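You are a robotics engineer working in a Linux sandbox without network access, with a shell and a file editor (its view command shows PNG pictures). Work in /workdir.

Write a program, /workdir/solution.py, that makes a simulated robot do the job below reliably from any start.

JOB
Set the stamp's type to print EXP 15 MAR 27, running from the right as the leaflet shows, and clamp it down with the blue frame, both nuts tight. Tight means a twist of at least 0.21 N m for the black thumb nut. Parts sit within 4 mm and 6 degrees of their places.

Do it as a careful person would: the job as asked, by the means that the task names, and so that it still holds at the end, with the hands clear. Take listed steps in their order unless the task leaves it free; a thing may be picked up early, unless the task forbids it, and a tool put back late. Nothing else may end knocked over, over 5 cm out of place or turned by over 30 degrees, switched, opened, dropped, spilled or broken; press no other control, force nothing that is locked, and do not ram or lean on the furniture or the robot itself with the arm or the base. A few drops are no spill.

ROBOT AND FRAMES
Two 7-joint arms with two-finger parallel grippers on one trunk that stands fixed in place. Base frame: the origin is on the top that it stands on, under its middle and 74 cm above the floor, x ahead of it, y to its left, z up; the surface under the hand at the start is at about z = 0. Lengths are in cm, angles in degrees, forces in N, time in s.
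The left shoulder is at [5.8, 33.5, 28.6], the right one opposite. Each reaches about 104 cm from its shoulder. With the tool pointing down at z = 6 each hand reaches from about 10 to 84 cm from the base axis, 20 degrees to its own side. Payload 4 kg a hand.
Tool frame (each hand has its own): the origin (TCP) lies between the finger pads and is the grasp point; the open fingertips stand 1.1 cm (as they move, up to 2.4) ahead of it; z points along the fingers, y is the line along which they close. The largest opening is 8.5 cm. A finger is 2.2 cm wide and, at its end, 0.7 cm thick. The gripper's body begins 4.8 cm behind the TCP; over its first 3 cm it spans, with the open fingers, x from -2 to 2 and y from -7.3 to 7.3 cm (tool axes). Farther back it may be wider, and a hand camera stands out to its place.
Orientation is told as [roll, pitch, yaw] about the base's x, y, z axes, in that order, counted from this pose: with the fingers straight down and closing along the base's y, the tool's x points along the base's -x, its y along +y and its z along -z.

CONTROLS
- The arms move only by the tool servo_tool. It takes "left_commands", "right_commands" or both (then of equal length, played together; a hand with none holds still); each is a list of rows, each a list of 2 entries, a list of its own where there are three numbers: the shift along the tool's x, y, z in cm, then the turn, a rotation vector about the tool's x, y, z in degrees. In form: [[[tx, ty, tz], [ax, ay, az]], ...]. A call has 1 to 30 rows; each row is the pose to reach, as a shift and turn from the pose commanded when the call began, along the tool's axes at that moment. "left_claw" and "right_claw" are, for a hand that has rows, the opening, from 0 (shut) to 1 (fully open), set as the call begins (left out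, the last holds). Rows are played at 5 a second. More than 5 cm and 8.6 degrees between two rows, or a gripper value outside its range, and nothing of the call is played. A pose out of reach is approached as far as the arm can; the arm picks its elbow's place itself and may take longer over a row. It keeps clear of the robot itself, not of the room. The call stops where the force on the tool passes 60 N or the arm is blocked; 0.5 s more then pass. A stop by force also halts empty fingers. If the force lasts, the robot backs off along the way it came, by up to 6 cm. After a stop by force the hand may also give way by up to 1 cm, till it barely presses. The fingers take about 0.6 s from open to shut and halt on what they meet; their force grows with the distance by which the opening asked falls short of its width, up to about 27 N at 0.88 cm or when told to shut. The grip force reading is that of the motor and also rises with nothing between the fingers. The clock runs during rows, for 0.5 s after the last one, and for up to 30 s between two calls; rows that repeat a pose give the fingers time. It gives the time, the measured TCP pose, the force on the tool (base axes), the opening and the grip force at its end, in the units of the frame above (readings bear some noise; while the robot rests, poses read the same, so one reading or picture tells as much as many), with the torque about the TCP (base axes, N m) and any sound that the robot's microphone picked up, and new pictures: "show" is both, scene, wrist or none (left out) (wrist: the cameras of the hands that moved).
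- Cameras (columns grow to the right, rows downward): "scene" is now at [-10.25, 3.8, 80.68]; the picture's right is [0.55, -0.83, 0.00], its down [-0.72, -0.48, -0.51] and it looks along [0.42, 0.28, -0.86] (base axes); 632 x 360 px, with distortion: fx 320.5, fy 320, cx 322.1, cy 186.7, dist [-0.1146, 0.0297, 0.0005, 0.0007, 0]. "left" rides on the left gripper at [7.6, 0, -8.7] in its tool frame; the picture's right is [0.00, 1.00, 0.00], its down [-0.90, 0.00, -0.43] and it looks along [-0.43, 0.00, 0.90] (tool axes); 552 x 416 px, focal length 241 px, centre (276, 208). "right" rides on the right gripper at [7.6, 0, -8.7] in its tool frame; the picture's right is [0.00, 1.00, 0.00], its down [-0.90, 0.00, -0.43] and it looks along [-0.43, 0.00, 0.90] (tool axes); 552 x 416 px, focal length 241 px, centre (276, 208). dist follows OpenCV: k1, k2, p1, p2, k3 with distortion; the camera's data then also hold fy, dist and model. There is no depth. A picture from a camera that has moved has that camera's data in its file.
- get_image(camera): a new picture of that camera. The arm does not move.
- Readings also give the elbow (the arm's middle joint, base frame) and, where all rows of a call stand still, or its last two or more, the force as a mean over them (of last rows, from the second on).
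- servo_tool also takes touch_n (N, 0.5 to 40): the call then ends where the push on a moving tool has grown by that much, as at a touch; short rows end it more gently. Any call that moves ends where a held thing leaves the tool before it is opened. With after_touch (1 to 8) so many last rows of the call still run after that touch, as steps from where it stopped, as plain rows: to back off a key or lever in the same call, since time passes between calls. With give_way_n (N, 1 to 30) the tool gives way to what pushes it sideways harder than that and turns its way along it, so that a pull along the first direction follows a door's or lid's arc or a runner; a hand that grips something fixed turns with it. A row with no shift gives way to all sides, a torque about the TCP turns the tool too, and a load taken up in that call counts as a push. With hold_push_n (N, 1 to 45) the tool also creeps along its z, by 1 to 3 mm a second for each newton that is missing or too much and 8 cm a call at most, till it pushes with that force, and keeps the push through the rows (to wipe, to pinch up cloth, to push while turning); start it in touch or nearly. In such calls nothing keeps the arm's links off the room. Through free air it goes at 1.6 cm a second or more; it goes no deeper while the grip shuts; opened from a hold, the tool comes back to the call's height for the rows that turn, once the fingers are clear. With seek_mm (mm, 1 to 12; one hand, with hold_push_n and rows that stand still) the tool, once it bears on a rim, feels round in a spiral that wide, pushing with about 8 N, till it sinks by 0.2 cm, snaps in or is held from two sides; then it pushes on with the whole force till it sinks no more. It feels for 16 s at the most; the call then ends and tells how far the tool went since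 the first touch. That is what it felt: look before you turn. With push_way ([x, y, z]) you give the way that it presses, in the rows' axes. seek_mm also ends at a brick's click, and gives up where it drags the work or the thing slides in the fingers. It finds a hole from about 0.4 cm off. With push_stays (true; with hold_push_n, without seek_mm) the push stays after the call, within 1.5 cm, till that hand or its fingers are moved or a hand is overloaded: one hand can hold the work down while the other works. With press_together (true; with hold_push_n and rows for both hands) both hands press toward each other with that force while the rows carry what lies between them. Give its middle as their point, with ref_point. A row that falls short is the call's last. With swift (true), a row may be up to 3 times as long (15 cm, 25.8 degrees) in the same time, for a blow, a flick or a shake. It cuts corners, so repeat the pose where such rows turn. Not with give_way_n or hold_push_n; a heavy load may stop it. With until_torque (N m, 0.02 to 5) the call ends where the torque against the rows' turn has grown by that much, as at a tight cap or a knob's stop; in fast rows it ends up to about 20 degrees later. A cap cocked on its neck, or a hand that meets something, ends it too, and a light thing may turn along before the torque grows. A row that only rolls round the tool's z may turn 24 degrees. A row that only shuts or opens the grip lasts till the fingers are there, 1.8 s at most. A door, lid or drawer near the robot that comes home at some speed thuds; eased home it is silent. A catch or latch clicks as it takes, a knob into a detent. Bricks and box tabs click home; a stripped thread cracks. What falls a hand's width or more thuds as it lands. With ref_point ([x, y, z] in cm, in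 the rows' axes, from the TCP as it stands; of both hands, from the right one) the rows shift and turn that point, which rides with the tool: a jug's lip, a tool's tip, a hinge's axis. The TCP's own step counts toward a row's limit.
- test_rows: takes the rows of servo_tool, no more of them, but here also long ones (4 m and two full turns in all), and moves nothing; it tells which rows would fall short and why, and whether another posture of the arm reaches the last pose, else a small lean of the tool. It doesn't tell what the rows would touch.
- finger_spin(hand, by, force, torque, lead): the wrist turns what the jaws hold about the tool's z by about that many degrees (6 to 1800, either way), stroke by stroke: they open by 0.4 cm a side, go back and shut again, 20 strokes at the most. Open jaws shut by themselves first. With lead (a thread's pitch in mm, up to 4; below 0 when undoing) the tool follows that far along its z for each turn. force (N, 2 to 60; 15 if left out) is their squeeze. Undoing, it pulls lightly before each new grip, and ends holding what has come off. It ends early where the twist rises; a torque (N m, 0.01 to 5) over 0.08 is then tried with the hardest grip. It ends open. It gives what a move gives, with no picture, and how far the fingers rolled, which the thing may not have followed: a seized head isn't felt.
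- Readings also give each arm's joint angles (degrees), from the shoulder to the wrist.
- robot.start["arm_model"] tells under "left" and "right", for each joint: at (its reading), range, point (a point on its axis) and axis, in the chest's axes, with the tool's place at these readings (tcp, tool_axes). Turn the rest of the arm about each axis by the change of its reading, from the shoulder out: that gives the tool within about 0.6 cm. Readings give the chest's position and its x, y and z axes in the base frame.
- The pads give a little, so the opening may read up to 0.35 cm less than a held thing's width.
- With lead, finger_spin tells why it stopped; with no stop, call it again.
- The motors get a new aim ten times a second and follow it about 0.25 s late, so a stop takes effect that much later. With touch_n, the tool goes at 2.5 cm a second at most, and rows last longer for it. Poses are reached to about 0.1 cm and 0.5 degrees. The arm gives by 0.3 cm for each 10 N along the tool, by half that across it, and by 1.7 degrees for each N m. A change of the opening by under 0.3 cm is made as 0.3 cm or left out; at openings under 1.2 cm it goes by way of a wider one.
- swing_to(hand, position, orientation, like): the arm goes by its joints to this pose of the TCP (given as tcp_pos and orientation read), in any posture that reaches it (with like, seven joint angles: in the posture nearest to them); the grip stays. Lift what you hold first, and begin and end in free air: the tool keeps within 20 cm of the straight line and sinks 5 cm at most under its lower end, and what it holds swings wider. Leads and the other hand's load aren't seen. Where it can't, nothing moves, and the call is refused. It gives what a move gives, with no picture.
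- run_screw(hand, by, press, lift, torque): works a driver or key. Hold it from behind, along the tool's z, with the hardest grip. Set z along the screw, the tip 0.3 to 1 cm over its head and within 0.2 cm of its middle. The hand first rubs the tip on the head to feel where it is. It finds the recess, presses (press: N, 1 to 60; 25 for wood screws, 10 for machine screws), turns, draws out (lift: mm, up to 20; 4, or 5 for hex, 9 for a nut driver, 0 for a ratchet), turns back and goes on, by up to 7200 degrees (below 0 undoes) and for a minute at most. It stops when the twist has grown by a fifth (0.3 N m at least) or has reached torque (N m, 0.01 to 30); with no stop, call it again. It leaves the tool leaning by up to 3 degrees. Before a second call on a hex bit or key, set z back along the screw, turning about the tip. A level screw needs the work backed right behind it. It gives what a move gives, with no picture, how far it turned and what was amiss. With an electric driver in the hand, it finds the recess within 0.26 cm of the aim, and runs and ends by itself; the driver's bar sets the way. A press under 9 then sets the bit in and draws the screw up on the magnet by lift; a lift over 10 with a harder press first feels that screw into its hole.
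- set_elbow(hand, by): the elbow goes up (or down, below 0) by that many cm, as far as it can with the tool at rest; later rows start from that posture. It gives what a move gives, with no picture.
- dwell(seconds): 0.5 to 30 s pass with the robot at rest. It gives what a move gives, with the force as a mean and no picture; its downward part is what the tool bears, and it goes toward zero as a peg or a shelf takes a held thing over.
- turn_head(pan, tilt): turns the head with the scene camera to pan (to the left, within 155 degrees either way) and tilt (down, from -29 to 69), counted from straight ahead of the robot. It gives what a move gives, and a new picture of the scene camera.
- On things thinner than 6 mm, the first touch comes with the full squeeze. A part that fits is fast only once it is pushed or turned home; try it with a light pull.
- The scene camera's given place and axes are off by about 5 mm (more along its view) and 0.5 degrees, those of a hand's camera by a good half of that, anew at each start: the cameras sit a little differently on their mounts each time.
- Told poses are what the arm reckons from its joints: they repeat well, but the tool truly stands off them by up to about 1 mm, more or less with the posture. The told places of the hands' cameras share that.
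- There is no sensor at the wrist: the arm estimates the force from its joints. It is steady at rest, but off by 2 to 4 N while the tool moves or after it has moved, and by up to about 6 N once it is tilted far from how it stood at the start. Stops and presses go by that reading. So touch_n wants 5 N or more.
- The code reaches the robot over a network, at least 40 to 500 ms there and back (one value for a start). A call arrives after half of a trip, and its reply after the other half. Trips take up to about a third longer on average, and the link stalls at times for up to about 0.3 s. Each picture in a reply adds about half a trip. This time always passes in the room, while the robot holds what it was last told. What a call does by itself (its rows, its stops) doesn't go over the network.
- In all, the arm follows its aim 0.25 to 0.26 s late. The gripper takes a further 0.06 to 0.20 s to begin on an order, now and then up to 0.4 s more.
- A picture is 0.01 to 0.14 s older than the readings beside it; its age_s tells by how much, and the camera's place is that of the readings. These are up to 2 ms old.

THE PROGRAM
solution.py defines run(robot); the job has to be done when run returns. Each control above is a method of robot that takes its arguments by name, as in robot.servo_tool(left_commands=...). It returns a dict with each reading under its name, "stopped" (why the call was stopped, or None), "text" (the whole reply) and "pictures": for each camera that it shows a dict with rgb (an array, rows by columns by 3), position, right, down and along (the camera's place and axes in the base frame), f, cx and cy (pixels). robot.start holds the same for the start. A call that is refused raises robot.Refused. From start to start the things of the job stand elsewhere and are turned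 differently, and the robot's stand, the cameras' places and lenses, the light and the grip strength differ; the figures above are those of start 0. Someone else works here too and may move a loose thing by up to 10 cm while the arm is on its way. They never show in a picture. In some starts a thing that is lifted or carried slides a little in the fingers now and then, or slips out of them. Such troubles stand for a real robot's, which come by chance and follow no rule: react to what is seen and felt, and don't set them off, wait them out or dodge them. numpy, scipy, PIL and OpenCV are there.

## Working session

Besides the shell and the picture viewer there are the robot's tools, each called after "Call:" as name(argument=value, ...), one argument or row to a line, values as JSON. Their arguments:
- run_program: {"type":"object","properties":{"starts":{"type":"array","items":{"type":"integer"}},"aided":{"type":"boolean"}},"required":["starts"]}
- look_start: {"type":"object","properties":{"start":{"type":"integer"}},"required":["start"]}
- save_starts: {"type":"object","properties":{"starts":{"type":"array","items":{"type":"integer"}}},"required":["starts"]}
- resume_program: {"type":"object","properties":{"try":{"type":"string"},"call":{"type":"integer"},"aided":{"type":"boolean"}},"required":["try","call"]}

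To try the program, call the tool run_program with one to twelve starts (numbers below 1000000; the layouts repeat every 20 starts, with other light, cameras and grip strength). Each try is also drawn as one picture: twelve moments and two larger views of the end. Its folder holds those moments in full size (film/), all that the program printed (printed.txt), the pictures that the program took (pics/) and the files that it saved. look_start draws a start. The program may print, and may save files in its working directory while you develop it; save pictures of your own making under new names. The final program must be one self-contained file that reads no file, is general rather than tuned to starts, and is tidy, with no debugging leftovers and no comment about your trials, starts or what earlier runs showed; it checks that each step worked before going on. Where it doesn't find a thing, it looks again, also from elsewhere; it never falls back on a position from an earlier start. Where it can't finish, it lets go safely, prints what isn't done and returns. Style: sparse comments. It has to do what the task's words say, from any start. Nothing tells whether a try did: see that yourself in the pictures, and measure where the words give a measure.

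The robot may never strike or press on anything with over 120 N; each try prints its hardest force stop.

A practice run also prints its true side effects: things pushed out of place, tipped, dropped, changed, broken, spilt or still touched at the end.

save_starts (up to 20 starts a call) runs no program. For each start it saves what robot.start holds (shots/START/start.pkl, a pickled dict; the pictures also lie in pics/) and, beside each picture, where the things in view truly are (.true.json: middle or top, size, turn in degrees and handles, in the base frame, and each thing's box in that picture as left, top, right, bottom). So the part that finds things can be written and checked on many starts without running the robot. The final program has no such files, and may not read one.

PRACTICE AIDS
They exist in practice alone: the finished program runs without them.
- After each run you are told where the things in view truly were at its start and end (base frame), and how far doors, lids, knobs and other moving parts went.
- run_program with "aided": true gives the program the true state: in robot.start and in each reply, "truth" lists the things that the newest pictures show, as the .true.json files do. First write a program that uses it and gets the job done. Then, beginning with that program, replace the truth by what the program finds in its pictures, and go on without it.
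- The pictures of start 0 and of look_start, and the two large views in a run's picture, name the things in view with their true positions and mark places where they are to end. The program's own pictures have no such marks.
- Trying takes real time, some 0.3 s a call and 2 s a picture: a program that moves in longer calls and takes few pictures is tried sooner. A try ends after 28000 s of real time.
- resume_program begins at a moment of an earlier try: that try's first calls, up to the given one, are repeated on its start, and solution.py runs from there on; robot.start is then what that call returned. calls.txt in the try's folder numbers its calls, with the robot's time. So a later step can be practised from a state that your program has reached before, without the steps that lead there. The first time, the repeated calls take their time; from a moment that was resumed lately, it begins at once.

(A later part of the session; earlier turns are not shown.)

```bash
cd /workdir/dev; cat a_core.py
```

```text
"""Sets the date stamp's type, clamps it with the blue frame and tightens both nuts.

Lengths are in cm, angles in degrees; poses are 4 x 4 matrices in the base frame.
"""
from collections import namedtuple
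from functools import lru_cache, partial
from itertools import product

import cv2
import numpy as np
from scipy.ndimage import gaussian_filter1d
from scipy.spatial import ConvexHull
from scipy.spatial.transform import Rotation


class Failed(Exception):
    """A step can't be done."""


class Mishap(Exception):
    """A part isn't where it should be, in the hand or on the table."""


# ---------------------------------------------------------------- geometry

def wrap(angle):
    return (angle + 180.0) % 360.0 - 180.0


def turn(x=0.0, y=0.0, z=0.0):
    T = np.eye(4)
    T[:3, :3] = cv2.Rodrigues(np.radians([x, y, z]))[0]
    return T


def shift(x=0.0, y=0.0, z=0.0):
    T = np.eye(4)
    T[:3, 3] = x, y, z
    return T


def inv(T):
    return np.linalg.inv(T)


def apply(T, points):
    return np.asarray(points, float) @ T[:3, :3].T + T[:3, 3]


def rotvec(T):
    return Rotation.from_matrix(T[:3, :3]).as_rotvec(degrees=True)


def bearing(v):
    return np.degrees(np.arctan2(v[1], v[0]))


def gap(A, B):
    return np.linalg.norm(A[:3, 3] - B[:3, 3])


def angle(A, B):
    return np.linalg.norm(rotvec(inv(A) @ B))


def tilt(T):
    return np.degrees(np.arccos(np.clip(T[2, 2], -1, 1)))


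def raised(T, height):
    return shift(z=height) @ T


def over(T, height):
    """The tool pose at that height, or higher, from which open fingers come down to T."""
    way = np.array([0, 0, 1.0]) - T[2, 1] * T[:3, 1]
    return shift(*(way * max(0, height - T[2, 3]) / way[2])) @ T


# ---------------------------------------------------------------- arms

DOWN = turn(x=180)
UPPER_ARM, FOREARM, WRIST_TO_TCP = 42.08, 31.43, 30.95
NEAREST, FARTHEST = 25.2, 72.0
ROW_TIME = 0.2


def tip_length(opening):
    """How far the fingertips stand ahead of the TCP."""
    return np.sqrt(5.72 ** 2 - (opening / 2 - 0.54) ** 2) - 3.3


def lean_and_heading(T):
    axis = np.cross([0, 0, -1.0], T[:3, 2])
    size = np.linalg.norm(axis)
    lean = axis / max(size, 1e-9) * np.degrees(np.arctan2(size, -T[2, 2]))
    return lean, bearing((turn(*-lean) @ T)[:3, 0])


class Hand:
    def __init__(self, robot, name):
        self.robot, self.name = robot, name
        self.side = 1 if name == 'left' else -1
        axis = robot.start['arm_model'][name]['point'][0]
        self.shoulder = np.add(robot.start['chest position'], [axis[0], axis[1], 0])
        self.mount, self.mount_support = None, 0.0
        self.parked = False
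        self.read(robot.start)
        self.aim = self.pose

    def read(self, reply):
        angles = reply[self.name + '_orientation']
        self.pose = shift(*reply[self.name + '_tcp_pos'])
        self.pose[:3, :3] = Rotation.from_euler('xyz', angles, degrees=True).as_matrix() @ np.diag([-1, 1, -1])
        self.opening = reply[self.name + '_opening']
        self.force = np.array(reply[self.name + '_contact_force'])
        self.stopped = reply['stopped']
        return reply

    def reach(self, T):
        return T[:3, 3] - WRIST_TO_TCP * T[:3, 2] - self.shoulder

    def posture(self, T):
        """Joint angles for this tool pose with the elbow straight up."""
        w = self.reach(T)
        d, a, b = np.linalg.norm(w), UPPER_ARM, FOREARM
        bend = 180 - np.degrees(np.arccos(np.clip((a * a + b * b - d * d) / (2 * a * b), -1, 1)))
        lift = np.degrees(np.arccos(w[2] / d) - np.arccos(np.clip((a * a + d * d - b * b) / (2 * a * d), -1, 1)))
        W = inv(turn(z=bearing(w)) @ turn(y=lift + bend)) @ T
        twist, pitch = bearing(W[:2, 2]), np.degrees(np.arccos(np.clip(W[2, 2], -1, 1)))
        roll = wrap(bearing([-W[2, 0], W[2, 1]]) - 180)
        return [-self.side * bearing(w), lift, 0.0, bend, self.side * twist, pitch, self.side * roll]

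    def strain(self, T):
        """A cost that grows toward the arm's limits; infinite beyond them."""
        d, q = np.linalg.norm(self.reach(T)), self.posture(T)
        if not NEAREST <= d <= FARTHEST or abs(q[6]) > 160 or not 8 < q[5] < 112 or abs(q[4]) > 110:
            return np.inf
        return max(0, d - 69.5) + max(0, 27 - d) + abs(q[6]) / 60

    def between(self, A, B, fractions):
        """Poses on the way from A to B that keep the wrist within its ranges."""
        (lean_a, head_a), (lean_b, head_b) = lean_and_heading(A), lean_and_heading(B)
        az_a, az_b = bearing(self.reach(A)), bearing(self.reach(B))
        sweep = wrap(head_b - az_b) - wrap(head_a - az_a) + az_b - az_a
        if abs(wrap(sweep)) < 30:
            sweep = wrap(sweep)
        nearest = min(NEAREST + 0.5, np.linalg.norm(self.reach(A)), np.linalg.norm(self.reach(B)))
        poses = []
        for s in fractions:
            T = shift(*(A[:3, 3] * (1 - s) + B[:3, 3] * s))
            T = T @ turn(*(lean_a * (1 - s) + lean_b * s)) @ turn(z=head_a + sweep * s) @ DOWN
            w = self.reach(T)
            if np.linalg.norm(w) < nearest:
                T[:2, 3] += w[:2] * (np.sqrt(nearest ** 2 - w[2] ** 2) / np.linalg.norm(w[:2]) - 1)
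            poses.append(T)
        return poses

    def path(self, A, B, speed, eased):
        probe = self.between(A, B, np.linspace(0, 1, 9))
        steps = [inv(P) @ Q for P, Q in zip(probe, probe[1:])]
        rows = 8 * max(max(np.linalg.norm(S[:3, 3]) / (speed * ROW_TIME), np.linalg.norm(rotvec(S)) / 7.5)
                       for S in steps)
        count = int(np.ceil(rows * (1.3 if eased else 1.0) + 1e-6))
        s = np.arange(1, count + 1) / count
        return self.between(A, B, s - 0.045 * np.sin(2 * np.pi * s) if eased else s)

    def rows(self, poses):
        steps = [inv(self.aim) @ T for T in poses]
        return [[S[:3, 3].tolist(), rotvec(S).tolist()] for S in steps]

    def play(self, poses, opening=None, **options):
        """Plays the poses as rows; tells whether they ran to the end."""
        self.parked = False
        if opening is not None:
            options[self.name + '_claw'] = float(np.clip(opening / 8.5, 0, 1))
        for k in range(0, len(poses), 22):
            part = poses[k:k + 22]
            reply = self.read(self.robot.servo_tool(**{self.name + '_commands': self.rows(part)}, **options))
            if self.stopped or gap(self.pose, part[-1]) > 1.0 or 'out of reach' in reply['text']:
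                self.aim = self.pose
                return False
            self.aim = part[-1]
        return True

    def move(self, *goals, speed=20.0, **options):
        poses = []
        for A, B in zip((self.aim,) + goals, goals):
            poses += self.path(A, B, speed, eased=speed > 5)
        if not self.play(poses + [goals[-1]], **options):
            return False
        if gap(self.pose, goals[-1]) > 0.4 and np.linalg.norm(self.force) < 8:
            self.trim(goals[-1])
        return gap(self.pose, goals[-1]) < 0.6

    def grip(self, opening):
        return self.play([self.aim] * 2, opening)

    def trim(self, goal):
        """Takes out what the arm stands off the goal, sideways first of all."""
        for _ in range(2):
            error = goal[:3, 3] - self.pose[:3, 3]
            if np.abs(error * [1, 1, 0.5]).max() < 0.075:
                break
            if not self.play([shift(*error) @ self.aim] * 2):
                return False
        self.aim = goal
        return gap(self.pose, goal) < 0.3

    def look(self):
        return self.read(self.robot.servo_tool(**{self.name + '_commands': self.rows([self.aim])}, show='wrist'))

    def feel(self, goal, force=6.0, speed=1.0):
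        """Creeps toward the goal; tells whether something was met on the way."""
        return not self.play(self.path(self.aim, goal, speed, eased=False), touch_n=force)

    def can_follow(self, goals):
        poses = [T for A, B in zip([self.aim] + goals, goals) for T in self.between(A, B, [0.34, 0.67, 1.0])]
        reply = self.robot.test_rows(**{self.name + '_commands': self.rows(poses)})
        return 'would fall short' not in reply['text']

    def swing(self, T):
        angles = Rotation.from_matrix(T[:3, :3] @ np.diag([-1, 1, -1])).as_euler('xyz', degrees=True)
        try:
            self.read(self.robot.swing_to(hand=self.name, position=T[:3, 3].tolist(), orientation=angles.tolist(),
                                          like=[float(q) for q in self.posture(T)]))
        except self.robot.Refused:
            return False
        self.parked = False
        self.aim = self.pose
        return not self.stopped and gap(self.pose, T) < 1.0

    def park(self):
        """Folds the arm up over its own base, clear of the work and the other arm."""
        if self.parked:
            return
        high = raised(self.aim, max(0, 20 - self.aim[2, 3]))
        if high[0, 3] > 40:
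            high = raised(high, max(0, 36 - high[2, 3]))
            self.move(high)
            high = shift(x=40 - high[0, 3]) @ high
        if gap(high, self.aim) > 0.1:
            self.move(high)
        rest = shift(*self.shoulder) @ turn(z=-10) @ shift(32, 0, 33) @ DOWN @ turn(y=30)
        self.parked = self.swing(rest) or self.move(rest)
```

```bash
cd /workdir/dev; cat b_see.py
```

```text
# ---------------------------------------------------------------- parts

def box(x0, x1, y0, y1, z0, z1):
    return np.array([(x, y, z) for x in (x0, x1) for y in (y0, y1) for z in (z0, z1)], float)


def disc(radius, z0, z1, x=0.0, sides=20):
    angles = np.linspace(0, 2 * np.pi, sides, endpoint=False)
    return np.array([(x + radius * np.cos(a), radius * np.sin(a), z) for a in angles for z in (z0, z1)])


def ring(points):
    points = np.array(points, float)
    return list(zip(points, np.roll(points, -1, axis=0)))


def rectangle(x, y, z):
    return ring([(-x, -y, z), (x, -y, z), (x, y, z), (-x, y, z)])


def circle(radius, z, x=0.0, sides=20):
    return ring(disc(radius, z, z, x, sides)[::2])


def pieces(edges, length):
    """The edges cut into stretches of about that length, with small gaps between them."""
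    stretches = []
    for a, b in np.array(edges, float):
        count = max(1, round(np.linalg.norm(b - a) / length))
        stretches += [[a + (b - a) * (k + s) / count for s in (0.12, 0.88)] for k in range(count)]
    return np.array(stretches)


class Shape:
    """Convex solids of one material, the edges that show on them, and the ways they can rest on a flat."""

    def __init__(self, solids, edges=(), material=None, rests=()):
        self.solids, self.edges, self.material = solids, edges, material
        self.rests = [np.eye(4), *rests]
        self.planes = [np.unique(ConvexHull(solid).equations.round(5), axis=0) for solid in solids]
        self.corners = np.vstack(solids)
        self.size = np.ptp(self.corners, axis=0)
        self.middle = self.corners.min(axis=0) + self.size / 2
        self.radius = np.linalg.norm(self.corners - self.middle, axis=1).max()

    def standing(self, attitude, spot):
        """The pose with that attitude whose middle is over the spot and whose lowest corner is at its height."""
        middle = apply(attitude, self.middle)
        return shift(spot[0] - middle[0], spot[1] - middle[1], spot[2] - apply(attitude, self.corners)[:, 2].min()) @ attitude


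class Part:
    def __init__(self, shape, pose, name=None):
        self.shape, self.pose, self.name = shape, pose, name

    def at(self, pose):
        return Part(self.shape, pose, self.name)

    @property
    def centre(self):
        return apply(self.pose, self.shape.middle)

    @property
    def corners(self):
        return apply(self.pose, self.shape.corners)

    @property
    def outline(self):
        return apply(self.pose, self.shape.edges.reshape(-1, 3))

    @property
    def solids(self):
        return [apply(self.pose, solid) for solid in self.shape.solids]

    def distance(self, points):
        """How far the points are outside the part, at least; negative inside."""
        local = (points - self.pose[:3, 3]) @ self.pose[:3, :3]
        return np.min([(local @ planes[:, :3].T + planes[:, 3]).max(axis=-1) for planes in self.shape.planes], axis=0)

    def hides(self, points, eye):
        points, eye = apply(inv(self.pose), points), apply(inv(self.pose), eye)
        hidden = np.zeros(len(points), bool)
        for planes in self.shape.planes:
            start, end = points @ planes[:, :3].T + planes[:, 3] + 0.02, planes[:, :3] @ eye + planes[:, 3] + 0.02
            crossing = start / np.where(np.abs(start - end) < 1e-9, 1e-9, start - end)
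            enters = np.where(start > end, crossing, 0).max(axis=1)
            leaves = np.where(start > end, 1, crossing).min(axis=1)
            hidden |= np.maximum(enters, 0) < np.minimum(leaves, 1)
        return hidden


def clearance(points, things, enough=1.0):
    """The least distance from the points to the table and the things, or `enough` where it is more."""
    least = min(enough, points[:, 2].min())
    for thing in things:
        local = (points - thing.pose[:3, 3]) @ thing.pose[:3, :3]
        near = (np.abs(local - thing.shape.middle) < thing.shape.size / 2 + enough).all(axis=1)
        if near.any():
            least = min(least, thing.distance(points[near]).min())
    return least


def type_shape(width, height):
    x = width / 2
    profile = [(-1.1, 0), (1.1, 0), (1.1, 1.2), (0.8, 1.2), (0.8, height), (-0.8, height), (-0.8, 1.2), (-1.1, 1.2)]
    edges = [edge for side in (-x, x) for edge in ring([(side, y, z) for y, z in profile])]
    edges += [((-x, y, z), (x, y, z)) for y, z in profile]
    rests = [turn(y=90), turn(x=90 + np.degrees(np.arctan2(0.3, height - 1.2))), turn(x=180)]
    return Shape([box(-x, x, -1.1, 1.1, 0, 1.2), box(-x, x, -0.8, 0.8, 0, height)], pieces(edges, 0.7), 'brass', rests)


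def holder_shape():
    solids = [box(-12.2, 12.2, -3, 3, 0, 1.4), box(-11.8, -6.7, -2.3, 2.3, 0, 2.6), box(6.7, 11.8, -2.3, 2.3, 0, 2.6),
              box(-11.8, 11.8, -2.3, -1.15, 0, 2.6), box(-11.8, 11.8, 1.15, 2.3, 0, 2.6),
              disc(0.28, 2.6, STUD_TOP, -STUD, 8), disc(0.28, 2.6, STUD_TOP, STUD, 8)]
    edges = rectangle(12.2, 3, 1.4) + rectangle(11.8, 2.3, 2.6) + rectangle(6.7, 1.15, 2.6) + rectangle(6.7, 1.15, 1.4)
    edges += [((-6, -3, 0), (6, -3, 0)), ((-6, -2.3, 1.4), (6, -2.3, 1.4))]
    edges += [edge for x in (-6, 6) for edge in (((x, -3, 0), (x, -3, 1.4)), ((x, -2.3, 1.4), (x, -3, 1.4)))]
    return Shape(solids, pieces(edges, 1.0))


def clamped_shape():
    """The holder with the frame on it."""
    top = pieces(rectangle(11.6, 2, NUT_SEAT) + rectangle(6.8, 0.9, NUT_SEAT), 0.7)
    return Shape(HOLDER.solids + [solid + [0, 0, FRAME_SEAT] for solid in FRAME.solids], np.r_[HOLDER.edges, top])


def frame_shape():
    solids = [box(-11.6, -6.8, -2, 2, 0, 0.5), box(6.8, 11.6, -2, 2, 0, 0.5),
              box(-11.6, 11.6, -2, -0.9, 0, 0.5), box(-11.6, 11.6, 0.9, 2, 0, 0.5)]
    edges = [edge for z in (0, 0.5) for edge in rectangle(11.6, 2, z) + rectangle(6.8, 0.9, z)]
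    return Shape(solids, pieces(edges + circle(0.38, 0.5, -STUD, 6) + circle(0.38, 0.5, STUD, 6), 1.0), 'blue')


def nut_shape():
    edges = circle(1.385, 0.45) + circle(1.385, 1.4) + circle(0.93, 0, sides=14) + circle(0.35, 0, sides=6) + circle(0.35, 1.4, sides=6)
    return Shape([disc(1.4, 0.45, 1.4), disc(0.93, 0, 0.45)], pieces(edges, 1.0), 'black', [turn(y=90), turn(x=180)])


def tray_shape(x, y, fittings=()):
    rims = [rim * [s, s, 1] for rim in (box(x - 0.6, x, -y, y, 0, 1.2), box(-x, x, y - 0.6, y, 0, 1.2)) for s in (1, -1)]
    return Shape([box(-x, x, -y, y, 0, 0.6), *rims, *fittings], material='brown')


def pads_shape():
    """The outline that the pads of the open fingers show to the hand camera."""
    outline = np.array([(0.98, 5.03, -2.4), (0.98, 5.02, 0.95), (0.98, 4.21, 0.95), (-0.96, 4.21, 0.95), (-0.96, 4.21, -2.6)])
    edges = np.stack([outline[:-1], outline[1:]], axis=1)
    return Shape([box(-0.9, 0.9, 4.3, 4.9, -2, 0.9)], pieces(np.r_[edges, edges * [1, -1, 1]], 0.55))


def gripper_solids(opening):
    """Convex pieces of the gripper in the tool frame: pads first, then links and palm."""
    y, z = opening / 2, tip_length(opening)
    halves = [box(-1.1, 1.1, y, y + 0.75, z - 3.75, z),
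              box(-0.7, 0.7, y + 0.7, y + 1.4, z - 3.75, z - 0.6),
              box(-1.4, 1.4, y, y + 2.0, z - 5.2, z - 3.6),
              np.r_[box(-2, 2, y - 0.1, y + 1.8, z - 5.6, z - 5.2), box(-2, 2, 0.6, 2.2, -8.6, -8)],
              np.r_[box(-1.4, 1.4, y + 1.2, y + 3.3, z - 5.6, z - 4.2), box(-1.4, 1.4, 3, 6.9, -8.6, -7.4)]]
    return [solid * [1, side, 1] for solid in halves for side in (1, -1)] + [box(-3, 3, -3.7, 3.7, -8.6, -6.0)]


STUD, STUD_TOP = 10.0, 4.8
SLOT_END, SLOT_FLOOR, FRAME_SEAT, NUT_SEAT, THREAD_START = 6.7, 1.4, 2.6, 3.1, 3.7
HOLDER, FRAME, NUT, PADS = holder_shape(), frame_shape(), nut_shape(), pads_shape()
CLAMPED, STUD_END = clamped_shape(), Shape([disc(0.29, NUT_SEAT - 0.25, STUD_TOP - 0.15)], material='bare')
WORD, DIGIT, BLANK = type_shape(3.3, 2.6), type_shape(1.3, 2.6), type_shape(1.3, 2.3)
TYPE_TRAY = tray_shape(10, 9.5)
CLAMP_TRAY = tray_shape(13.5, 7.5, [box(x - 0.5, x + 0.5, -0.5, 5.5, 0, 1.8) for x in (-8, 8)])
SHAPES = {'brass': [WORD, DIGIT, BLANK], 'blue': [FRAME], 'black': [NUT]}


# ---------------------------------------------------------------- pictures

def ramp(value, low, high):
    return np.clip((value - low) / (high - low), 0, 1)


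def round_kernel(size):
    return cv2.getStructuringElement(cv2.MORPH_ELLIPSE, (size, size))


class Blob:
    def __init__(self, outline):
        self.outline = outline
        self.area = cv2.contourArea(np.float32(outline[:, :2]))
        (x, y), (a, b), angle = cv2.minAreaRect(np.float32(outline[:, :2]))
        self.centre, self.length, self.width = np.array([x, y, outline[0, 2]]), max(a, b), min(a, b)
        self.pose = shift(x, y) @ turn(z=angle + 90 * (b > a))


class View:
    """A picture with its camera, and how much each pixel looks like each material."""

    def __init__(self, picture, camera, tool=None, opening=None):
        self.rgb = picture['rgb'].astype(np.float32)
        self.size = np.array(self.rgb.shape[1::-1])
        self.focus = np.array([picture['f'], picture.get('fy', picture['f'])])
        self.middle = np.array([picture['cx'], picture['cy']]) - 0.5
        self.dist = np.array(picture.get('dist', [0.0] * 5))
        self.camera, self.eye = camera, camera[:3, 3]
        self.clear = np.ones(self.rgb.shape[:2], np.float32)
        if tool is not None:
            gripper = [self.project(apply(tool, solid)) for solid in gripper_solids(opening)]
            self.clear = cv2.erode(self.clear - (painted(gripper, self.size, fine=1) > 0), np.ones((5, 5)))
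        soft = cv2.GaussianBlur(self.rgb, (0, 0), 0.7) + 3
        red, green, blue = np.moveaxis(np.log(soft / self.table_colour(soft)), 2, 0)
        warm, yellow, dark = red - green, green - blue, -np.maximum(red, blue)
        brass = np.minimum(ramp(yellow - 1.25 * warm, 0.05, 0.19), ramp(yellow, 0.08, 0.3))
        brass = np.maximum(brass, ramp(yellow - warm, 0.04, 0.1) * ramp(yellow, 0.13, 0.21) * ramp(green, -0.5, -0.25))
        cool = -warm - 0.5 * yellow
        bluish = np.maximum(ramp(cool, 0.1, 0.4), ramp(cool, 0.1, 0.21) * ramp(blue, -0.9, -0.55))
        grey = (1 - ramp(warm, 0.05, 0.2)) * (1 - brass) * (1 - bluish)
        rim = cv2.erode(green, cv2.circle(np.zeros((17, 17), np.uint8), (8, 8), 8, 1))
        holes = ramp(rim - green, 0.2, 0.5) * (cv2.blur(grey, (19, 19)) > 0.6) * self.clear
        self.layers = {'brass': brass, 'blue': bluish, 'bare': 1 - bluish, 'red': ramp(warm - yellow, 0.15, 0.55),
                       'brown': np.minimum(ramp(warm, 0.08, 0.2), ramp(yellow, 0.06, 0.16)),
                       'dark': dark, 'black': grey * ramp(dark, 0.45, 0.85), 'hole': cv2.dilate(holes, round_kernel(17))}

    def table_colour(self, soft):
        pixels = soft[::4, ::4][self.clear[::4, ::4] > 0]
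        for limit in (0.2, 0.1):
            tint = np.log(pixels / pixels[:, 1:2])
            middle = np.median(tint, axis=0) if limit < 0.2 else 0
            pixels = pixels[np.abs(tint - middle).max(axis=1) < limit]
        return np.median(pixels[pixels[:, 1] >= np.median(pixels[:, 1])], axis=0)

    def depth(self, points):
        return (np.asarray(points) - self.eye) @ self.camera[:3, 2]

    def project(self, points):
        local = (np.asarray(points) - self.eye) @ self.camera[:3, :3]
        flat = local[..., :2] / np.maximum(local[..., 2:], 0.5)
        if self.dist.any():
            k1, k2, p1, p2, k3 = self.dist
            x, y = flat[..., 0], flat[..., 1]
            r2 = x * x + y * y
            gain = 1 + r2 * (k1 + r2 * (k2 + r2 * k3))
            flat = np.stack([x * gain + 2 * p1 * x * y + p2 * (r2 + 2 * x * x),
                             y * gain + 2 * p2 * x * y + p1 * (r2 + 2 * y * y)], axis=-1)
        return flat * self.focus + self.middle

    def meet(self, pixels, height):
        """Where the pixels' rays meet the level plane at that height."""
        flat = ((np.asarray(pixels, float) - self.middle) / self.focus).reshape(-1, 1, 2)
        flat = cv2.undistortPoints(flat, np.eye(3), self.dist)[:, 0]
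        rays = np.c_[flat, np.ones(len(flat))] @ self.camera[:3, :3].T
        points = self.eye + rays * (height - self.eye[2]) / np.minimum(rays[:, 2:], -0.01)
        return points.reshape(np.shape(pixels)[:-1] + (3,))

    def sample(self, layer, points):
        """The layer's values where the points (a grid of them) show."""
        pixels = np.clip(self.project(points), -9, 9999).astype(np.float32)
        return cv2.remap(layer, pixels[..., 0], pixels[..., 1], cv2.INTER_LINEAR)

    def shows(self, points):
        """Which points are in the picture and not behind the gripper."""
        return (self.depth(points) > 3) & (self.sample(self.clear, points[None])[0] > 0.99)

    def blobs(self, materials, height, least, known=()):
        """The blobs of these materials, of at least that area, that the known parts don't explain."""
        mask = (np.max([self.layers[material] for material in materials], axis=0) * self.clear > 0.45).astype(np.uint8)
        if known:
            covered = painted([self.project(solid) for part in known for solid in part.solids], self.size, fine=1)
            mask[cv2.dilate(covered, round_kernel(5)) > 0] = 0
        outlines = cv2.findContours(cv2.morphologyEx(mask, cv2.MORPH_CLOSE, round_kernel(3)), cv2.RETR_EXTERNAL, cv2.CHAIN_APPROX_NONE)[0]
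        blobs = [Blob(self.meet(outline[:, 0], height)) for outline in outlines if len(outline) > 5]
        return [blob for blob in blobs if blob.area >= least]

    def overlooks(self, point, margin):
        """Whether the picture shows the point steeply from above, with some of its surroundings."""
        sight = self.eye - point
        around = point + margin * np.array([(1, 0, 0), (-1, 0, 0), (0, 1, 0), (0, -1, 0)])
        return sight[2] > 0.72 * np.linalg.norm(sight) and self.shows(around).all()

    def edges_near(self, a, b, reach):
        """For stretches from pixel a to pixel b: a point on the nearest real edge, its normal and its strength."""
        length = np.linalg.norm(b - a, axis=1)
        normal = (b - a)[:, ::-1] * [-1, 1] / np.maximum(length, 1e-6)[:, None]
        offsets = np.arange(-reach - 3, reach + 3.1, 0.25)
        along = a[:, None] + (b - a)[:, None] * np.linspace(0.05, 0.95, 8)[:, None]
        grid = (along[:, :, None] + normal[:, None, None] * offsets[:, None]).reshape(-1, len(offsets), 2)
        profile = cv2.remap(self.rgb, *np.moveaxis(grid.astype(np.float32), 2, 0), cv2.INTER_CUBIC,
                            borderMode=cv2.BORDER_REPLICATE).reshape(len(a), 8, -1, 3).mean(axis=1)
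        slope = gaussian_filter1d(4 * np.linalg.norm(gaussian_filter1d(profile, 2, axis=1, order=1), axis=2), 2, axis=1)
        peaks = (slope[:, 1:-1] >= slope[:, :-2]) & (slope[:, 1:-1] > slope[:, 2:]) & (np.abs(offsets[1:-1]) <= reach)
        merit = peaks * np.sqrt(slope[:, 1:-1]) * np.exp(-(offsets[1:-1] / reach) ** 2)
        best = merit.argmax(axis=1) + 1
        before, peak, after = (slope[np.arange(len(a)), best + k] for k in (-1, 0, 1))
        offset = offsets[best] + 0.125 * np.clip((before - after) / np.minimum(before - 2 * peak + after, -1e-9), -2, 2)
        strength = (merit.max(axis=1) > 0) * ramp(peak, 1.5, 9.5) * np.sqrt(np.minimum(1, length / 8))
        return (a + b) / 2 + normal * offset[:, None], normal, strength


def painted(outlines, size, fine=4):
    """The share of each pixel that the hulls of these sets of pixels cover."""
    canvas = np.zeros((size[1] * fine, size[0] * fine), np.uint8)
    for pixels in outlines:
        corners = np.round(np.clip((pixels + 0.5) * fine - 0.5, -2e4, 2e4) * 8).astype(np.int32)
        cv2.fillConvexPoly(canvas, cv2.convexHull(corners), 255, shift=3)
    return cv2.resize(canvas, tuple(size), interpolation=cv2.INTER_AREA) / np.float32(255)


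class Patch:
    """A small map of the blob of one material that a view shows at a point."""

    def __init__(self, view, material, point, radius, others):
        self.view, self.size = view, 48 if radius < 6 else 96
        ball = np.clip(view.project(point + radius * np.r_[np.eye(3), -np.eye(3)]), 0, view.size)
        self.step = max(np.ptp(ball, axis=0).max() / self.size, 0.1)
        self.corner = (ball.min(axis=0) + ball.max(axis=0) - self.step * (self.size - 1)) / 2
        self.pixels = (self.corner + self.step * np.indices((self.size, self.size)).T).astype(np.float32)
        self.found, self.weight = self.taken(view.layers[material]), self.taken(view.clear)
        level = view.meet(self.pixels, point[2]).reshape(-1, 3)
        for other in others:
            if np.linalg.norm(other.centre - point) < other.shape.radius + 2 * radius:
                alike = other.shape.material == material
                mask = self.cover(other) > 0 if alike else other.hides(level, view.eye).reshape(self.size, -1)
                self.weight *= 1 - cv2.dilate(mask.astype(np.float32), round_kernel(3))
        middle = (view.project(point) - self.corner) / self.step
        if radius < 6:
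            tight, wide = (cv2.morphologyEx(self.found * self.weight, cv2.MORPH_CLOSE, round_kernel(k)) for k in (3, 9))
            self.found = np.maximum(tight, np.minimum(wide, 2 * self.taken(view.layers['black']) + tight))
            self.found *= self.nearest_blob(cv2.morphologyEx(self.found * self.weight, cv2.MORPH_OPEN, round_kernel(3)), middle)
        else:
            # A long part may show in several blobs, so the farther ones count neither for nor against it.
            self.weight = np.maximum(self.weight, self.found * self.taken(view.clear))
            self.weight *= 1 - self.found * (1 - self.nearest_blob(self.found * self.weight, middle))
        if material == 'black' and (inside := self.found * self.weight > 0.5).any():
            # The paler pixels may be the part's shadow as well as its glare, so they count for little.
            dark = self.taken(view.layers['dark'])
            self.weight *= 1 - 0.9 * np.minimum(1, 3 * self.found) * (1 - ramp(dark / np.percentile(dark[inside], 75), 0.72, 0.88))

    def taken(self, layer):
        return cv2.remap(cv2.GaussianBlur(layer, (0, 0), 0.4 * self.step), self.pixels, None, cv2.INTER_LINEAR)

    @staticmethod
    def nearest_blob(shares, pixel):
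        count, labels, stats, middles = cv2.connectedComponentsWithStats((shares > 0.5).astype(np.uint8))
        if count < 2:
            return 1
        nearest = 1 + np.argmin(np.linalg.norm(middles[1:] - pixel, axis=1) - np.sqrt(stats[1:, 4]))
        return cv2.dilate((labels == nearest).astype(np.uint8), round_kernel(5))

    def cover(self, part):
        return painted([(self.view.project(solid) - self.corner) / self.step for solid in part.solids], [self.size] * 2)

    def footprint(self, height):
        return self.view.meet(self.pixels[::2, ::2][(self.found * self.weight)[::2, ::2] > 0.5], height)

    def centroid(self):
        mass = self.found * self.weight + 1e-6
        return (self.pixels * mass[..., None]).sum(axis=(0, 1)) / mass.sum()


# ---------------------------------------------------------------- fitting

LEVEL = (1, 1, 0.01, 0.01, 0.01, 10)
LOOSE = (1, 1, 1, 20, 20, 20)


def nudged(part, step, pivot=None):
    pivot = part.centre if pivot is None else pivot
    return part.at(shift(*(pivot + step[:3])) @ turn(*step[3:]) @ shift(*-pivot) @ part.pose)


def improve(errors, step, spread, probe, scale):
    """One robust Gauss-Newton round on a pose step whose expected size is `spread`."""
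    now = errors(step)
    slopes = np.zeros((len(now), 6))
    for k in np.flatnonzero(np.array(spread) > 0.02):
        change = np.eye(6)[k] * probe[k // 3]
        slopes[:, k] = (errors(step + change) - errors(step - change)) / (2 * change[k])
    weighted = slopes.T / (1 + (now / scale) ** 2)
    prior = np.diag(1 / np.square(spread))
    return step - np.linalg.solve(weighted @ slopes + prior, weighted @ now + prior @ step)


def fit_edges(views, part, spread, reaches=(3, 2, 1.5), others=(), pivot=None):
    """Moves the part till its edges lie on those in the views; also tells the share that do."""
    step, found = np.zeros(6), []

    def errors(step):
        middles = apply(nudged(part, step, pivot).pose, part.shape.edges.mean(axis=1))
        return np.concatenate([((view.project(middles[shown]) - point) * normal).sum(axis=1) * strength
                               for view, shown, point, normal, strength in found]) / 0.5

    for reach in reaches:
        current, found = nudged(part, step, pivot), []
        ends = apply(current.pose, part.shape.edges).reshape(-1, 3)
        for view in views:
            shown = view.shows(ends)
            for blocker in [current, *others]:
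                if np.linalg.norm(blocker.centre - current.centre) < blocker.shape.radius + part.shape.radius + 3:
                    shown &= ~blocker.hides(ends, view.eye)
            shown = shown.reshape(-1, 2).all(axis=1)
            if shown.any():
                pixels = view.project(ends.reshape(-1, 2, 3)[shown])
                found.append((view, shown, *view.edges_near(pixels[:, 0], pixels[:, 1], reach)))
        if not found:
            return part, 0.0
        for _ in range(3):
            step = improve(errors, step, spread, (0.01, 0.1), reach / 2)
    strength = np.concatenate([item[4] for item in found])
    near = np.abs(errors(step)) * 0.5 < 0.8 * strength
    return nudged(part, step, pivot), float(np.sum(strength * near) / (len(strength) + 3))


def overlap(patches, part, stray=1.0):
    """How well the part's outline and the patches' blobs agree, from 0 to 1; `stray` weighs what lies outside it."""
    covers = [patch.cover(part) for patch in patches]
    both = sum((np.minimum(cover, patch.found) * patch.weight).sum() for cover, patch in zip(covers, patches))
    either = sum(((cover + stray * np.maximum(patch.found - cover, 0)) * patch.weight).sum() for cover, patch in zip(covers, patches))
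    return both / (either + 2)


def fit_outline(patches, part, spread, rounds=5):
    def errors(step):
        moved = nudged(part, step)
        return np.concatenate([cv2.GaussianBlur((patch.cover(moved) - patch.found) * patch.weight, (0, 0), 1.0).ravel()
                               for patch in patches]) / 0.25

    step = np.zeros(6)
    for _ in range(rounds):
        step = improve(errors, step, spread, (0.15, 10 / part.shape.radius), 4.0)
    return nudged(part, step)


def floors_under(points, things):
    """The heights of the surfaces that lie under a fair share of the points."""
    columns = np.stack(np.broadcast_arrays(points[:, :1], points[:, 1:2], np.arange(0, 4.1, 0.1)), axis=2)
    tops = np.zeros(len(points), int)
    for thing in things:
        if np.linalg.norm(points - thing.centre, axis=1).min() < thing.shape.radius:
            tops = np.maximum(tops, ((thing.distance(columns) < 0.03) * np.arange(columns.shape[1])).max(axis=1))
    counts = np.bincount(tops)
    return [0.1 * k for k in np.argsort(-counts)[:3] if counts[k] > 0.04 * len(points)]


def crossing(patches, guess):
    """The point that the patches' blobs show, near the guess in height."""
    heights = guess[2] + np.arange(-1.5, 3, 0.1)
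    points = np.array([[patch.view.meet(pixel, z) for z in heights] for patch in patches for pixel in [patch.centroid()]])
    return points.mean(axis=0)[np.argmin(points.var(axis=0).sum(axis=1) + 0.001 * (heights - guess[2]) ** 2)]
```

```bash
cd /workdir/dev; cat b2_read.py c_plan.py
```

```text
# ---------------------------------------------------------------- telling the parts

def glyphs(names, drawing):
    """Bitmaps of 0.1 cm a cell, mirrored as they stand on the type."""
    rows = [line.split() for line in drawing.strip().splitlines()]
    cells = [np.float32([[cell == '.' for cell in row[k][::-1]] for row in rows]) for k in range(len(names))]
    return {name: cv2.GaussianBlur(np.pad(bitmap, 1, constant_values=1), (0, 0), 0.6) for name, bitmap in zip(names, cells)}


GLYPH_HEIGHT = 2.72
GLYPHS = {WORD: glyphs(['EXP', 'MAR', 'APR'], """
    #########.###....###.#######.. ###....###.....##.....######.. ....###....#######...######...
    #########..###..###..########. ###....###....####....#######. ...#####...########..#######..
    ###........###..###..###..#### ####..####....####....##...### ...#####...##...###..##...###.
    ###.........######...###...### ####..####....####....##...### ...##.##...##....##..##...###.
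    ###..........####....###...### ####..####...######...##...### ..###.###..##...###..##...###.
    ########.....####....###..#### ##.####.##...##..##...#######. ..##...##..########..#######..
    ########.....####....########. ##.####.##...##..##...######.. ..##...##..#######...######...
    ###..........####....#######.. ##.####.##..########..##.###.. .#########.##........##.###...
    ###.........######...###...... ##..##..##..########..##..###. .#########.##........##..###..
    ###........###..###..###...... ##..##..##..##....##..##..###. .##.....##.##........##..###..
    ###........###..###..###...... ##......##.###....###.##...### ###.....#####........##...###.
    #########.###....###.###...... ##......##.##......##.##...### ##.......####........##...###.
    #########.###....###.###...... ##......##.##......##.##....## ##.......####........##....###
    """), DIGIT: glyphs(['1', '2', '4', '5', '7', '8'], """
    ...###... ..#####.. ....####. .#######. ######### ..#####..
    .#####... .#######. ....####. .#######. ######### .#######.
    ######... .##...### ...#####. .##...... ......### .##...##.
    ...###... .##...### ...#####. .##...... ......##. ###...###
    ...###... ......##. ..##.###. .#####... .....###. .##...##.
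    ...###... .....###. .###.###. ########. .....##.. ..#####..
    ...###... ....###.. .##..###. ###..###. ....###.. ..#####..
    ...###... ...###... ##...###. ......### ....##... .##...##.
    ...###... ..###.... ######### ......### ...###... ###...###
    ...###... .###..... ######### ##....### ...###... ###...###
    ...###... .##...... .....###. ###..###. ...##.... ###...###
    ######### ######### .....###. .#######. ..###.... .#######.
    ######### ######### .....###. ..####... ..###.... ..#####..
    """)}


def top_face(view, part, height, margin):
    """The top of a piece of type as a square-on picture; None where it doesn't show."""
    x, y = part.shape.size[0] / 2 + margin, 0.8 + margin
    grid = np.stack(np.broadcast_arrays(np.arange(-x, x + 0.01, 0.1), np.arange(y, -y - 0.01, -0.1)[:, None], height), axis=2)
    sight = view.eye - part.centre
    if sight @ part.pose[:3, 2] < 0.55 * np.linalg.norm(sight) or not view.shows(apply(part.pose, [[0, 0, height]]))[0]:
        return None
    return view.sample(view.rgb, apply(part.pose, grid))[..., :2].mean(axis=2)


def ink(face):
    """How much of a face is dark strokes; the edge of a shadow doesn't count."""
    return cv2.morphologyEx(face, cv2.MORPH_BLACKHAT, np.ones((5, 5))).mean() / face.mean()


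def read(views, part):
    """The piece named and turned as its top reads, and how sure that is (None where the top doesn't show)."""
    height, margin = (2.3, -0.2) if part.shape is BLANK else (GLYPH_HEIGHT, 0.2)
    faces = [face for view in views if (face := top_face(view, part, height, margin)) is not None]
    if not faces:
        return part, None
    if part.shape is BLANK:
        sure = 1 - 10 * np.mean([ink(face) for face in faces])
        return Part(BLANK, part.pose, 'blank' if sure > 0.55 else part.name), sure
    readings = []
    for (name, bitmap), half_turns in product(GLYPHS[part.shape].items(), (0, 1)):
        match = np.mean([cv2.matchTemplate(face, np.rot90(bitmap, 2 * half_turns).copy(), cv2.TM_CCOEFF_NORMED).max()
                         * ramp(ink(face[3:-3, 3:-3]), 0.015, 0.045) for face in faces])
        expected = name == part.name and not half_turns
        readings.append((match + 0.12 * expected, match, name, half_turns))
    score, sure, name, half_turns = max(readings)
    if score < 0.65:
        return Part(part.shape, part.pose), sure
    return Part(part.shape, part.pose @ turn(z=180 * half_turns), name), sure


def lettered(view, shape, spot, margin=1.0):
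    """The upright piece near the spot whose lettering fits the picture best."""
    best = (-1, None)
    for yaw in range(0, 360, 10):
        part = Part(shape, shift(*spot) @ turn(z=yaw))
        face = top_face(view, part, GLYPH_HEIGHT, margin)
        for bitmap in GLYPHS[shape].values() if face is not None else ():
            match = cv2.matchTemplate(face, bitmap, cv2.TM_CCOEFF_NORMED)
            _, sure, _, (column, row) = cv2.minMaxLoc(match)
            if sure > best[0]:
                best = sure, part.at(part.pose @ shift(0.1 * column - 0.05 * (match.shape[1] - 1), 0.05 * (len(match) - 1) - 0.1 * row))
    return [best[1]] if best[0] > 0.65 else []


BORE = cv2.GaussianBlur(np.float32(np.hypot(*np.indices((17, 17)) - 8) > 3.4), (0, 0), 0.8)


def bore(view, top, reach):
    """The point near the given one, level with it, that looks most like a nut's hole; and how much it does."""
    steps = np.arange(-0.8 - reach, 0.81 + reach, 0.1)
    grid = top + np.stack(np.broadcast_arrays(steps, steps[:, None], 0), axis=2)
    match = cv2.matchTemplate(view.sample(view.rgb, grid).mean(axis=2), BORE, cv2.TM_CCOEFF_NORMED)
    _, sure, _, (column, row) = cv2.minMaxLoc(match)
    return grid[row + 8, column + 8], sure


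def bored(view, spot, others):
    """The nut near the spot, upright and upturned, if a hole shows there and the floor is at that height."""
    hole, sure = bore(view, np.add(spot, [0, 0, 1.4]), 1.8)
    if sure < 0.6 or spot[2] not in floors_under(hole + disc(0.8, 0, 0), others):
        return []
    return [Part(NUT, NUT.standing(rest, (*hole[:2], spot[2]))) for rest in NUT.rests[::2]]


def settle(views, patches, part, spread, others):
    """Fits the part's edges from a near pose; gives it with a merit of about 1 for a true find."""
    twists = (0, -9, 9) if part.shape.material == 'brass' else (0,)
    fits = [fit_edges(views, nudged(part, np.array([0, 0, 0, 0, 0, twist])), spread, others=others) for twist in twists]
    part, support = max(fits, key=lambda fit: fit[1])
    merit = overlap(patches, part)
    if part.shape.material == 'brass':
        part, sure = read(views, part)
        if sure is not None and part.shape is BLANK:
            merit += 0.4 * min(sure - 0.55, 0.05)
        elif sure is not None:
            merit = max(merit, 3 * sure - 1.7) + 0.4 * (sure - 0.55)
    elif part.shape is NUT and abs(part.pose[2, 2]) > 0.95:
        # A nut's shadow looks as black as itself and its top may glare, so a clear hole counts in place of the outline.
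        sure = np.mean([bore(view, part.centre + [0, 0, 0.7], 0.1)[1] for view in views])
        merit = max(merit, 0.85 * ramp(sure, 0.5, 0.85) * max(overlap(patches, part, stray=0.1), ramp(support, 0.2, 0.6)))
    return part, merit + 0.3 * support


def resting_guesses(patches, shape, rest, floor):
    """The two most likely headings of a part that rests in this way."""
    height = apply(shape.standing(rest, (0, 0, floor)), shape.middle)[2]
    x, y, _ = np.mean([patch.view.meet(patch.centroid(), height) for patch in patches], axis=0)
    lengthwise = bearing(Blob(patches[0].footprint(height)).pose[:, 0])
    turned = [Part(shape, shape.standing(turn(z=lengthwise + yaw) @ rest, (x, y, floor))) for yaw in range(0, 360, 15)]
    turned.sort(key=lambda part: -overlap(patches, part))
    _, across, up = turned[0].pose[:3, :3].T
    unlike = [part for part in turned if min(abs(part.pose[:3, 1] @ across), part.pose[:3, 2] @ up) < 0.75]
    slides = [shift(x=share * shape.radius) for share in (0, -0.15, 0.15, -0.3, 0.3, -0.45, 0.45)]
    return [max((part.at(part.pose @ slide) for slide in slides), key=lambda slid: overlap(patches, slid))
            for part in turned[:1] + unlike[:1]]


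def eased_out(part, others):
    """The part shifted by a little, so that it cuts least into the table and the things."""
    steps = np.array(list(product(np.arange(-0.2, 0.21, 0.1), np.arange(-0.2, 0.21, 0.1), np.arange(0, 0.31, 0.05))))
    outline = part.outline
    step = max(steps, key=lambda step: min(0, clearance(outline + step, others)) - 0.3 * np.linalg.norm(step))
    return part.at(shift(*step) @ part.pose)


def landed(part, eye, others):
    """The part moved along the line of sight to where it first bears on something."""
    outline, sight = part.outline, (eye - part.centre) / (eye[2] - part.centre[2])
    heights = np.arange(4.0, -0.1, -0.1) - outline[:, 2].min()
    height = next(height for height in heights if clearance(outline + height * sight, others) < -0.05 or height == heights[-1])
    return part.at(shift(*(height * sight)) @ part.pose)


def recognise(views, shapes, point, others):
    """The part that best explains the blob at the point, and its merit."""
    radius = max(shape.radius for shape in shapes) + 1.2
    patches = [Patch(view, shapes[0].material, point, radius, others) for view in views if view.shows(point[None])[0]]
    patches = [patch for patch in patches if (patch.found * patch.weight > 0.5).sum() > 30]
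    if not patches:
        return None, 0.0
    centre = crossing(patches, point)
    floors = floors_under(np.vstack([patch.footprint(centre[2]) for patch in patches]), others)
    guesses = [part for shape in shapes for rest in shape.rests for floor in floors
               for part in resting_guesses(patches, shape, rest, floor)]
    guesses.sort(key=lambda part: -overlap(patches, part))
    guesses = [fit_outline(patches, part, LEVEL) for part in guesses[:9]]
    guesses += [part for shape in shapes if shape in GLYPHS for floor in floors
                for part in lettered(patches[0].view, shape, (*point[:2], floor))]
    guesses += [part for floor in {0, *floors} if NUT in shapes for part in bored(patches[0].view, (*point[:2], floor), others)]
    fits = sorted((settle(views, patches, part, LEVEL, others) for part in guesses), key=lambda fit: -fit[1])
    if len(patches) > 1:
        attitudes = [turn(z=yaw) @ turn(*np.multiply(axis, tilt)) for yaw in range(0, 360, 30)
                     for axis in ((1, 0), (0, 1)) for tilt in (30, 60, 135)]
        leaning = [Part(shape, shift(*centre) @ attitude @ shift(*-shape.middle)) for shape in shapes for attitude in attitudes]
        leaning.sort(key=lambda part: -overlap(patches, part))
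        best = fits[0][0]
        rolls = [(best, 35), (best, -35)] + [(part, 0) for part, _ in fits[:3]]
        guesses = leaning[:3] + [nudged(part, np.r_[centre - part.centre, roll * part.pose[:3, 0]]) for part, roll in rolls]
        guesses = [fit_outline(patches, part, LOOSE, rounds=8) for part in guesses]
        if best.shape is WORD:
            rolled = [nudged(best, np.r_[0, 0, 0, roll * best.pose[:3, 0]]) for roll in range(0, 360, 15)]
            guesses += [landed(part, patches[0].view.eye, others) for part in rolled]
        fits = [(part, merit + 0.4 * min(0, clearance(part.outline, others) + 0.3)) for part, merit in fits]
        for part in guesses:
            part, merit = settle(views, patches, part, LOOSE, others)
            fits.append((part, merit - 0.06 - 0.4 * max(0, abs(clearance(part.outline, others)) - 0.2)))
    part, merit = max(fits, key=lambda fit: fit[1])
    return part if any(abs(tilt(part.pose) - tilt(rest)) < 0.1 for rest in part.shape.rests) else eased_out(part, others), merit


def calibrated_mount(picture, told):
    """The hand camera's pose on the tool, from where it sees the open pads; and how well those fit."""
    view, fits = View(picture, told), []
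    for offset in sorted(product((0, -0.35, 0.35), repeat=3), key=lambda offset: np.abs(offset).sum()):
        pads, _ = fit_edges([view], Part(PADS, shift(*offset)), [0.3] * 6, (10, 6, 4, 3, 2, 1.5), pivot=view.eye)
        fits.append(fit_edges([view], Part(PADS, shift(*pads.pose[:3, 3])), [0.3] * 6, (4, 3, 2, 1.5, 1.5), pivot=view.eye))
        if fits[-1][1] > 0.78:
            break
    pads, support = max(fits, key=lambda fit: fit[1])
    return inv(pads.pose) @ told if support > 0.65 else told, support


def told_camera(picture):
    camera = shift(*picture['position'])
    camera[:3, :3] = Rotation.from_matrix(np.transpose([picture['right'], picture['down'], picture['along']])).as_matrix()
    return camera


# ---------------------------------------------------------------- grips and plans

TRAVEL, CARRY = 8.7, 6.0  # heights of the empty hand's TCP and of a carried part's lowest corner
Grip = namedtuple('Grip', 'pose width cost')
Plan = namedtuple('Plan', 'hand grip goal opening')


def grip_at(tips, width, cost):
    """The grip whose shut fingertips have this pose in the part's frame."""
    return Grip(tips @ DOWN @ shift(z=-tip_length(width)), width, cost)


def top_grips(shape):
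    """Grips from above that leave room to put the part into its place."""
    grips = []
    for lean, flip in product(range(-24, 25, 3), (0, 180)):
        cos, sin = np.cos(np.radians(lean)), np.sin(np.radians(lean))
        attitude, corner = turn(y=-lean) @ turn(z=flip), 1.1 * abs(sin)
        if shape is FRAME:
            grips += [grip_at(shift(x, 0, z + corner * (z > 0)) @ attitude, 4.0, abs(lean) + abs(x) + 10 * (z + 0.3))
                      for x in (0, -4, 4) for z in (-0.3, 0.12)]
        elif shape is NUT:
            grips += [grip_at(turn(z=yaw) @ shift(z=0.35 + corner) @ attitude, 2.75, abs(lean)) for yaw in (0, 45, 90, 135)]
        else:
            # The pads must not overhang toward the piece that was set before.
            x = min(0, shape.size[0] / 2 - 0.15 - 1.1 * cos - 1.45 * max(0, -sin / cos))
            grips.append(grip_at(shift(x, 0, 1.45 + corner) @ attitude, 1.6, abs(lean)))
    return grips


def rescue_grips(frame):
    """Attitudes to set a badly lying frame down in, each with its grips: on the width, on a rail or on the faces."""
    roll = bearing(frame.pose[2, [2, 1]])
    up, roll = np.copysign(1, roll), abs(roll)

    def grips(holds, slant):
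        return [grip_at(shift(x, y, z + 0.02 * abs(lean)) @ turn(x=-up * slant) @ turn(y=lean) @ turn(z=flip), width,
                        abs(x) + abs(lean) + 4 * abs(y) - 2 * up * y)
                for (x, y, z, width), lean, flip in product(holds, range(-12, 13, 4), (0, 180))]

    places = (0, -4, 4, -8, 8, -10.4, 10.4)
    if roll > 45:
        # Set down at a slant, it tips flat once the fingers open.
        yield turn(x=62 * up), grips([(x, up * y, 0.25, 0.5) for x in places for y in (0.8, 1.3)], min(90, roll + 28))
        return
    for slant in sorted({max(0, roll - 28), min(roll, 24)}):
        holds = [(x, y, 0.12 - 0.01 * slant, 1.1) for x in (0, -2.5, 2.5, -5, 5) for y in (-1.45, 1.45)]
        yield turn(x=up * slant), grips(holds + [(x, 0, 0.12, 4.0) for x in places if slant == 0], slant)


def presses(part, across):
    """Tool poses that set the shut fingertips on top of a small part, or on the lower rail of the frame."""
    spot, headings = (*part.centre[:2], part.corners[:, 2].max()), range(0, 360, 30)
    if part.shape is FRAME:
        outward = -np.copysign(1, part.pose[2, 1]) * across
        upper, lower = sorted(apply(part.pose, [(0, -0.9, 0.5), (0, 0.9, 0.5)]), key=lambda corner: corner @ outward)
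        spot, headings = (*(upper + 1.4 * outward)[:2], lower[2]), (bearing(outward), bearing(-outward))
    return [raised(shift(*spot), tip_length(0)) @ turn(z=heading) @ DOWN for heading in headings]


def faces(shape):
    """Pairs of opposite faces: their middle, with y from one to the other, and how far apart they are."""
    width, _, height = shape.size
    if shape is NUT:
        return [(shift(z=0.9) @ turn(z=yaw), 2.75) for yaw in (0, 45, 90, 135)] + [(shift(z=0.7) @ turn(x=90), 1.4)]
    return [(shift(z=0.6 + height / 2), 1.6), (shift(z=0.6), 2.2),
            (shift(z=height / 2) @ turn(z=90), width), (shift(z=height / 2) @ turn(x=90), height)]


def workable(T):
    return T[2, 2] < -0.45 and abs(T[2, 1]) < 0.55


WRIST = Shape([box(2, 10.8, -4.6, 4.6, -13, -7.3), disc(4.6, -26, -8.6, sides=8), disc(7, -37, -26, sides=8)])


@lru_cache(maxsize=None)
def hand_points(opening):
    """Points all over the gripper, its camera and the wrist, in the tool frame."""
    solids = gripper_solids(opening) + WRIST.solids
    points = list(solids)
    for k, solid in enumerate(solids):
        pairs = {tuple(sorted(pair)) for face in ConvexHull(solid).simplices for pair in zip(face, np.roll(face, 1))}
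        points.append(pieces(solid[np.array(list(pairs))], 0.9 if k < 4 else 2.5 if k < 11 else 5.0).reshape(-1, 3))
    return np.vstack(points)


def finger_room(T, width, things, margin):
    """How much wider than the part the fingers can open at this pose."""
    room, way_down = 0.0, [over(T, T[2, 3] + height) for height in ((0, 1, 2, 3) if abs(T[2, 1]) > 0.1 else (0,))]
    for slack in (0.3, 1.4, 2.8, 4.0):
        if any(clearance(apply(pose, hand_points(round(width + slack, 1))), things) < margin for pose in way_down):
            break
        room = slack
    if room and things and Part(WRIST, T).distance(np.vstack([thing.corners for thing in things])).min() < 0.3:
        return 0.0
    return room


def turning_grips(part, attitude, things, margin):
    """Grips that suit the part both as it lies and when it is set down in that attitude."""
    shape, grips = part.shape, []
    own, set_down = [Part(shape, shift(z=50))], shape.standing(attitude, (0, 0, 0))
    holds = sorted(product((0.8, 0.5, 0.25, 0.0, -0.2), (0, -0.5, 0.5)), key=lambda hold: abs(hold[1]) / 3 - hold[0])
    for (face, width), lean, flip in product(faces(shape), np.arange(0, 360, 7.5), (0, 180)):
        centred = face @ turn(y=lean) @ turn(z=flip)
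        ends = [pose @ centred @ DOWN for pose in (part.pose, set_down)]
        if not all(map(workable, ends)):
            continue
        shut = hand_points(round(width + 0.3, 1))
        for depth, side in holds:
            cost = 10 * (0.8 - depth) + 3 * abs(side) + sum(tilt(T @ DOWN) ** 2 for T in ends) / 800
            grip = grip_at(centred @ shift(side, 0, -depth), width, cost)
            if (apply(set_down @ grip.pose, shut)[:, 2].min() > 0.2 and clearance(apply(own[0].pose @ grip.pose, shut), own) > 0.08
                    and finger_room(part.pose @ grip.pose, width, things, margin) > 1):
                grips.append(grip)
                break
    return grips


def lifted(part, grip, height=CARRY):
    """The tool pose that holds the part at carrying height over this place."""
    T = part.pose @ grip.pose
    return raised(T, max(height - part.corners[:, 2].min(), TRAVEL - T[2, 3], 1.5))


def effort(hand, T):
    return max(hand.strain(T), hand.strain(over(T, TRAVEL + 1))) if workable(T) else np.inf


def plans(hands, busy, part, grips, goals, things, margin=0.1):
    """Ways to move the part to one of the goals (pairs of a pose and a cost), the easiest first."""
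    takes, widest = [], 1.4 if part.shape is FRAME else 2.8
    for grip in grips:
        T = part.pose @ grip.pose
        efforts = [(effort(hand, T) + 3 * (hand is not busy), hand) for hand in hands]
        if min(cost for cost, _ in efforts) < np.inf and (room := finger_room(T, grip.width, things, margin)) > 1:
            takes += [(cost + grip.cost + 8 / room, hand, grip, min(room, widest)) for cost, hand in efforts if cost < np.inf]
    takes.sort(key=lambda take: take[0])
    options = [(cost + extra + effort(hand, goal @ grip.pose), Plan(hand, grip, goal, grip.width + room))
               for cost, hand, grip, room in takes[:max(30, 3000 // max(1, len(goals)))] for goal, extra in goals]
    for cost, plan in sorted(options, key=lambda option: option[0]):
        if cost == np.inf:
            return
        way = plan.hand.between(lifted(part, plan.grip), lifted(part.at(plan.goal), plan.grip), np.linspace(0, 1, 7))
        load = part.at(inv(plan.grip.pose)).outline
        if (finger_room(plan.goal @ plan.grip.pose, plan.grip.width, things, 0.1) > 1
                and all(clearance(apply(T, load), things) > 0.3 for T in way)):
            yield plan
```

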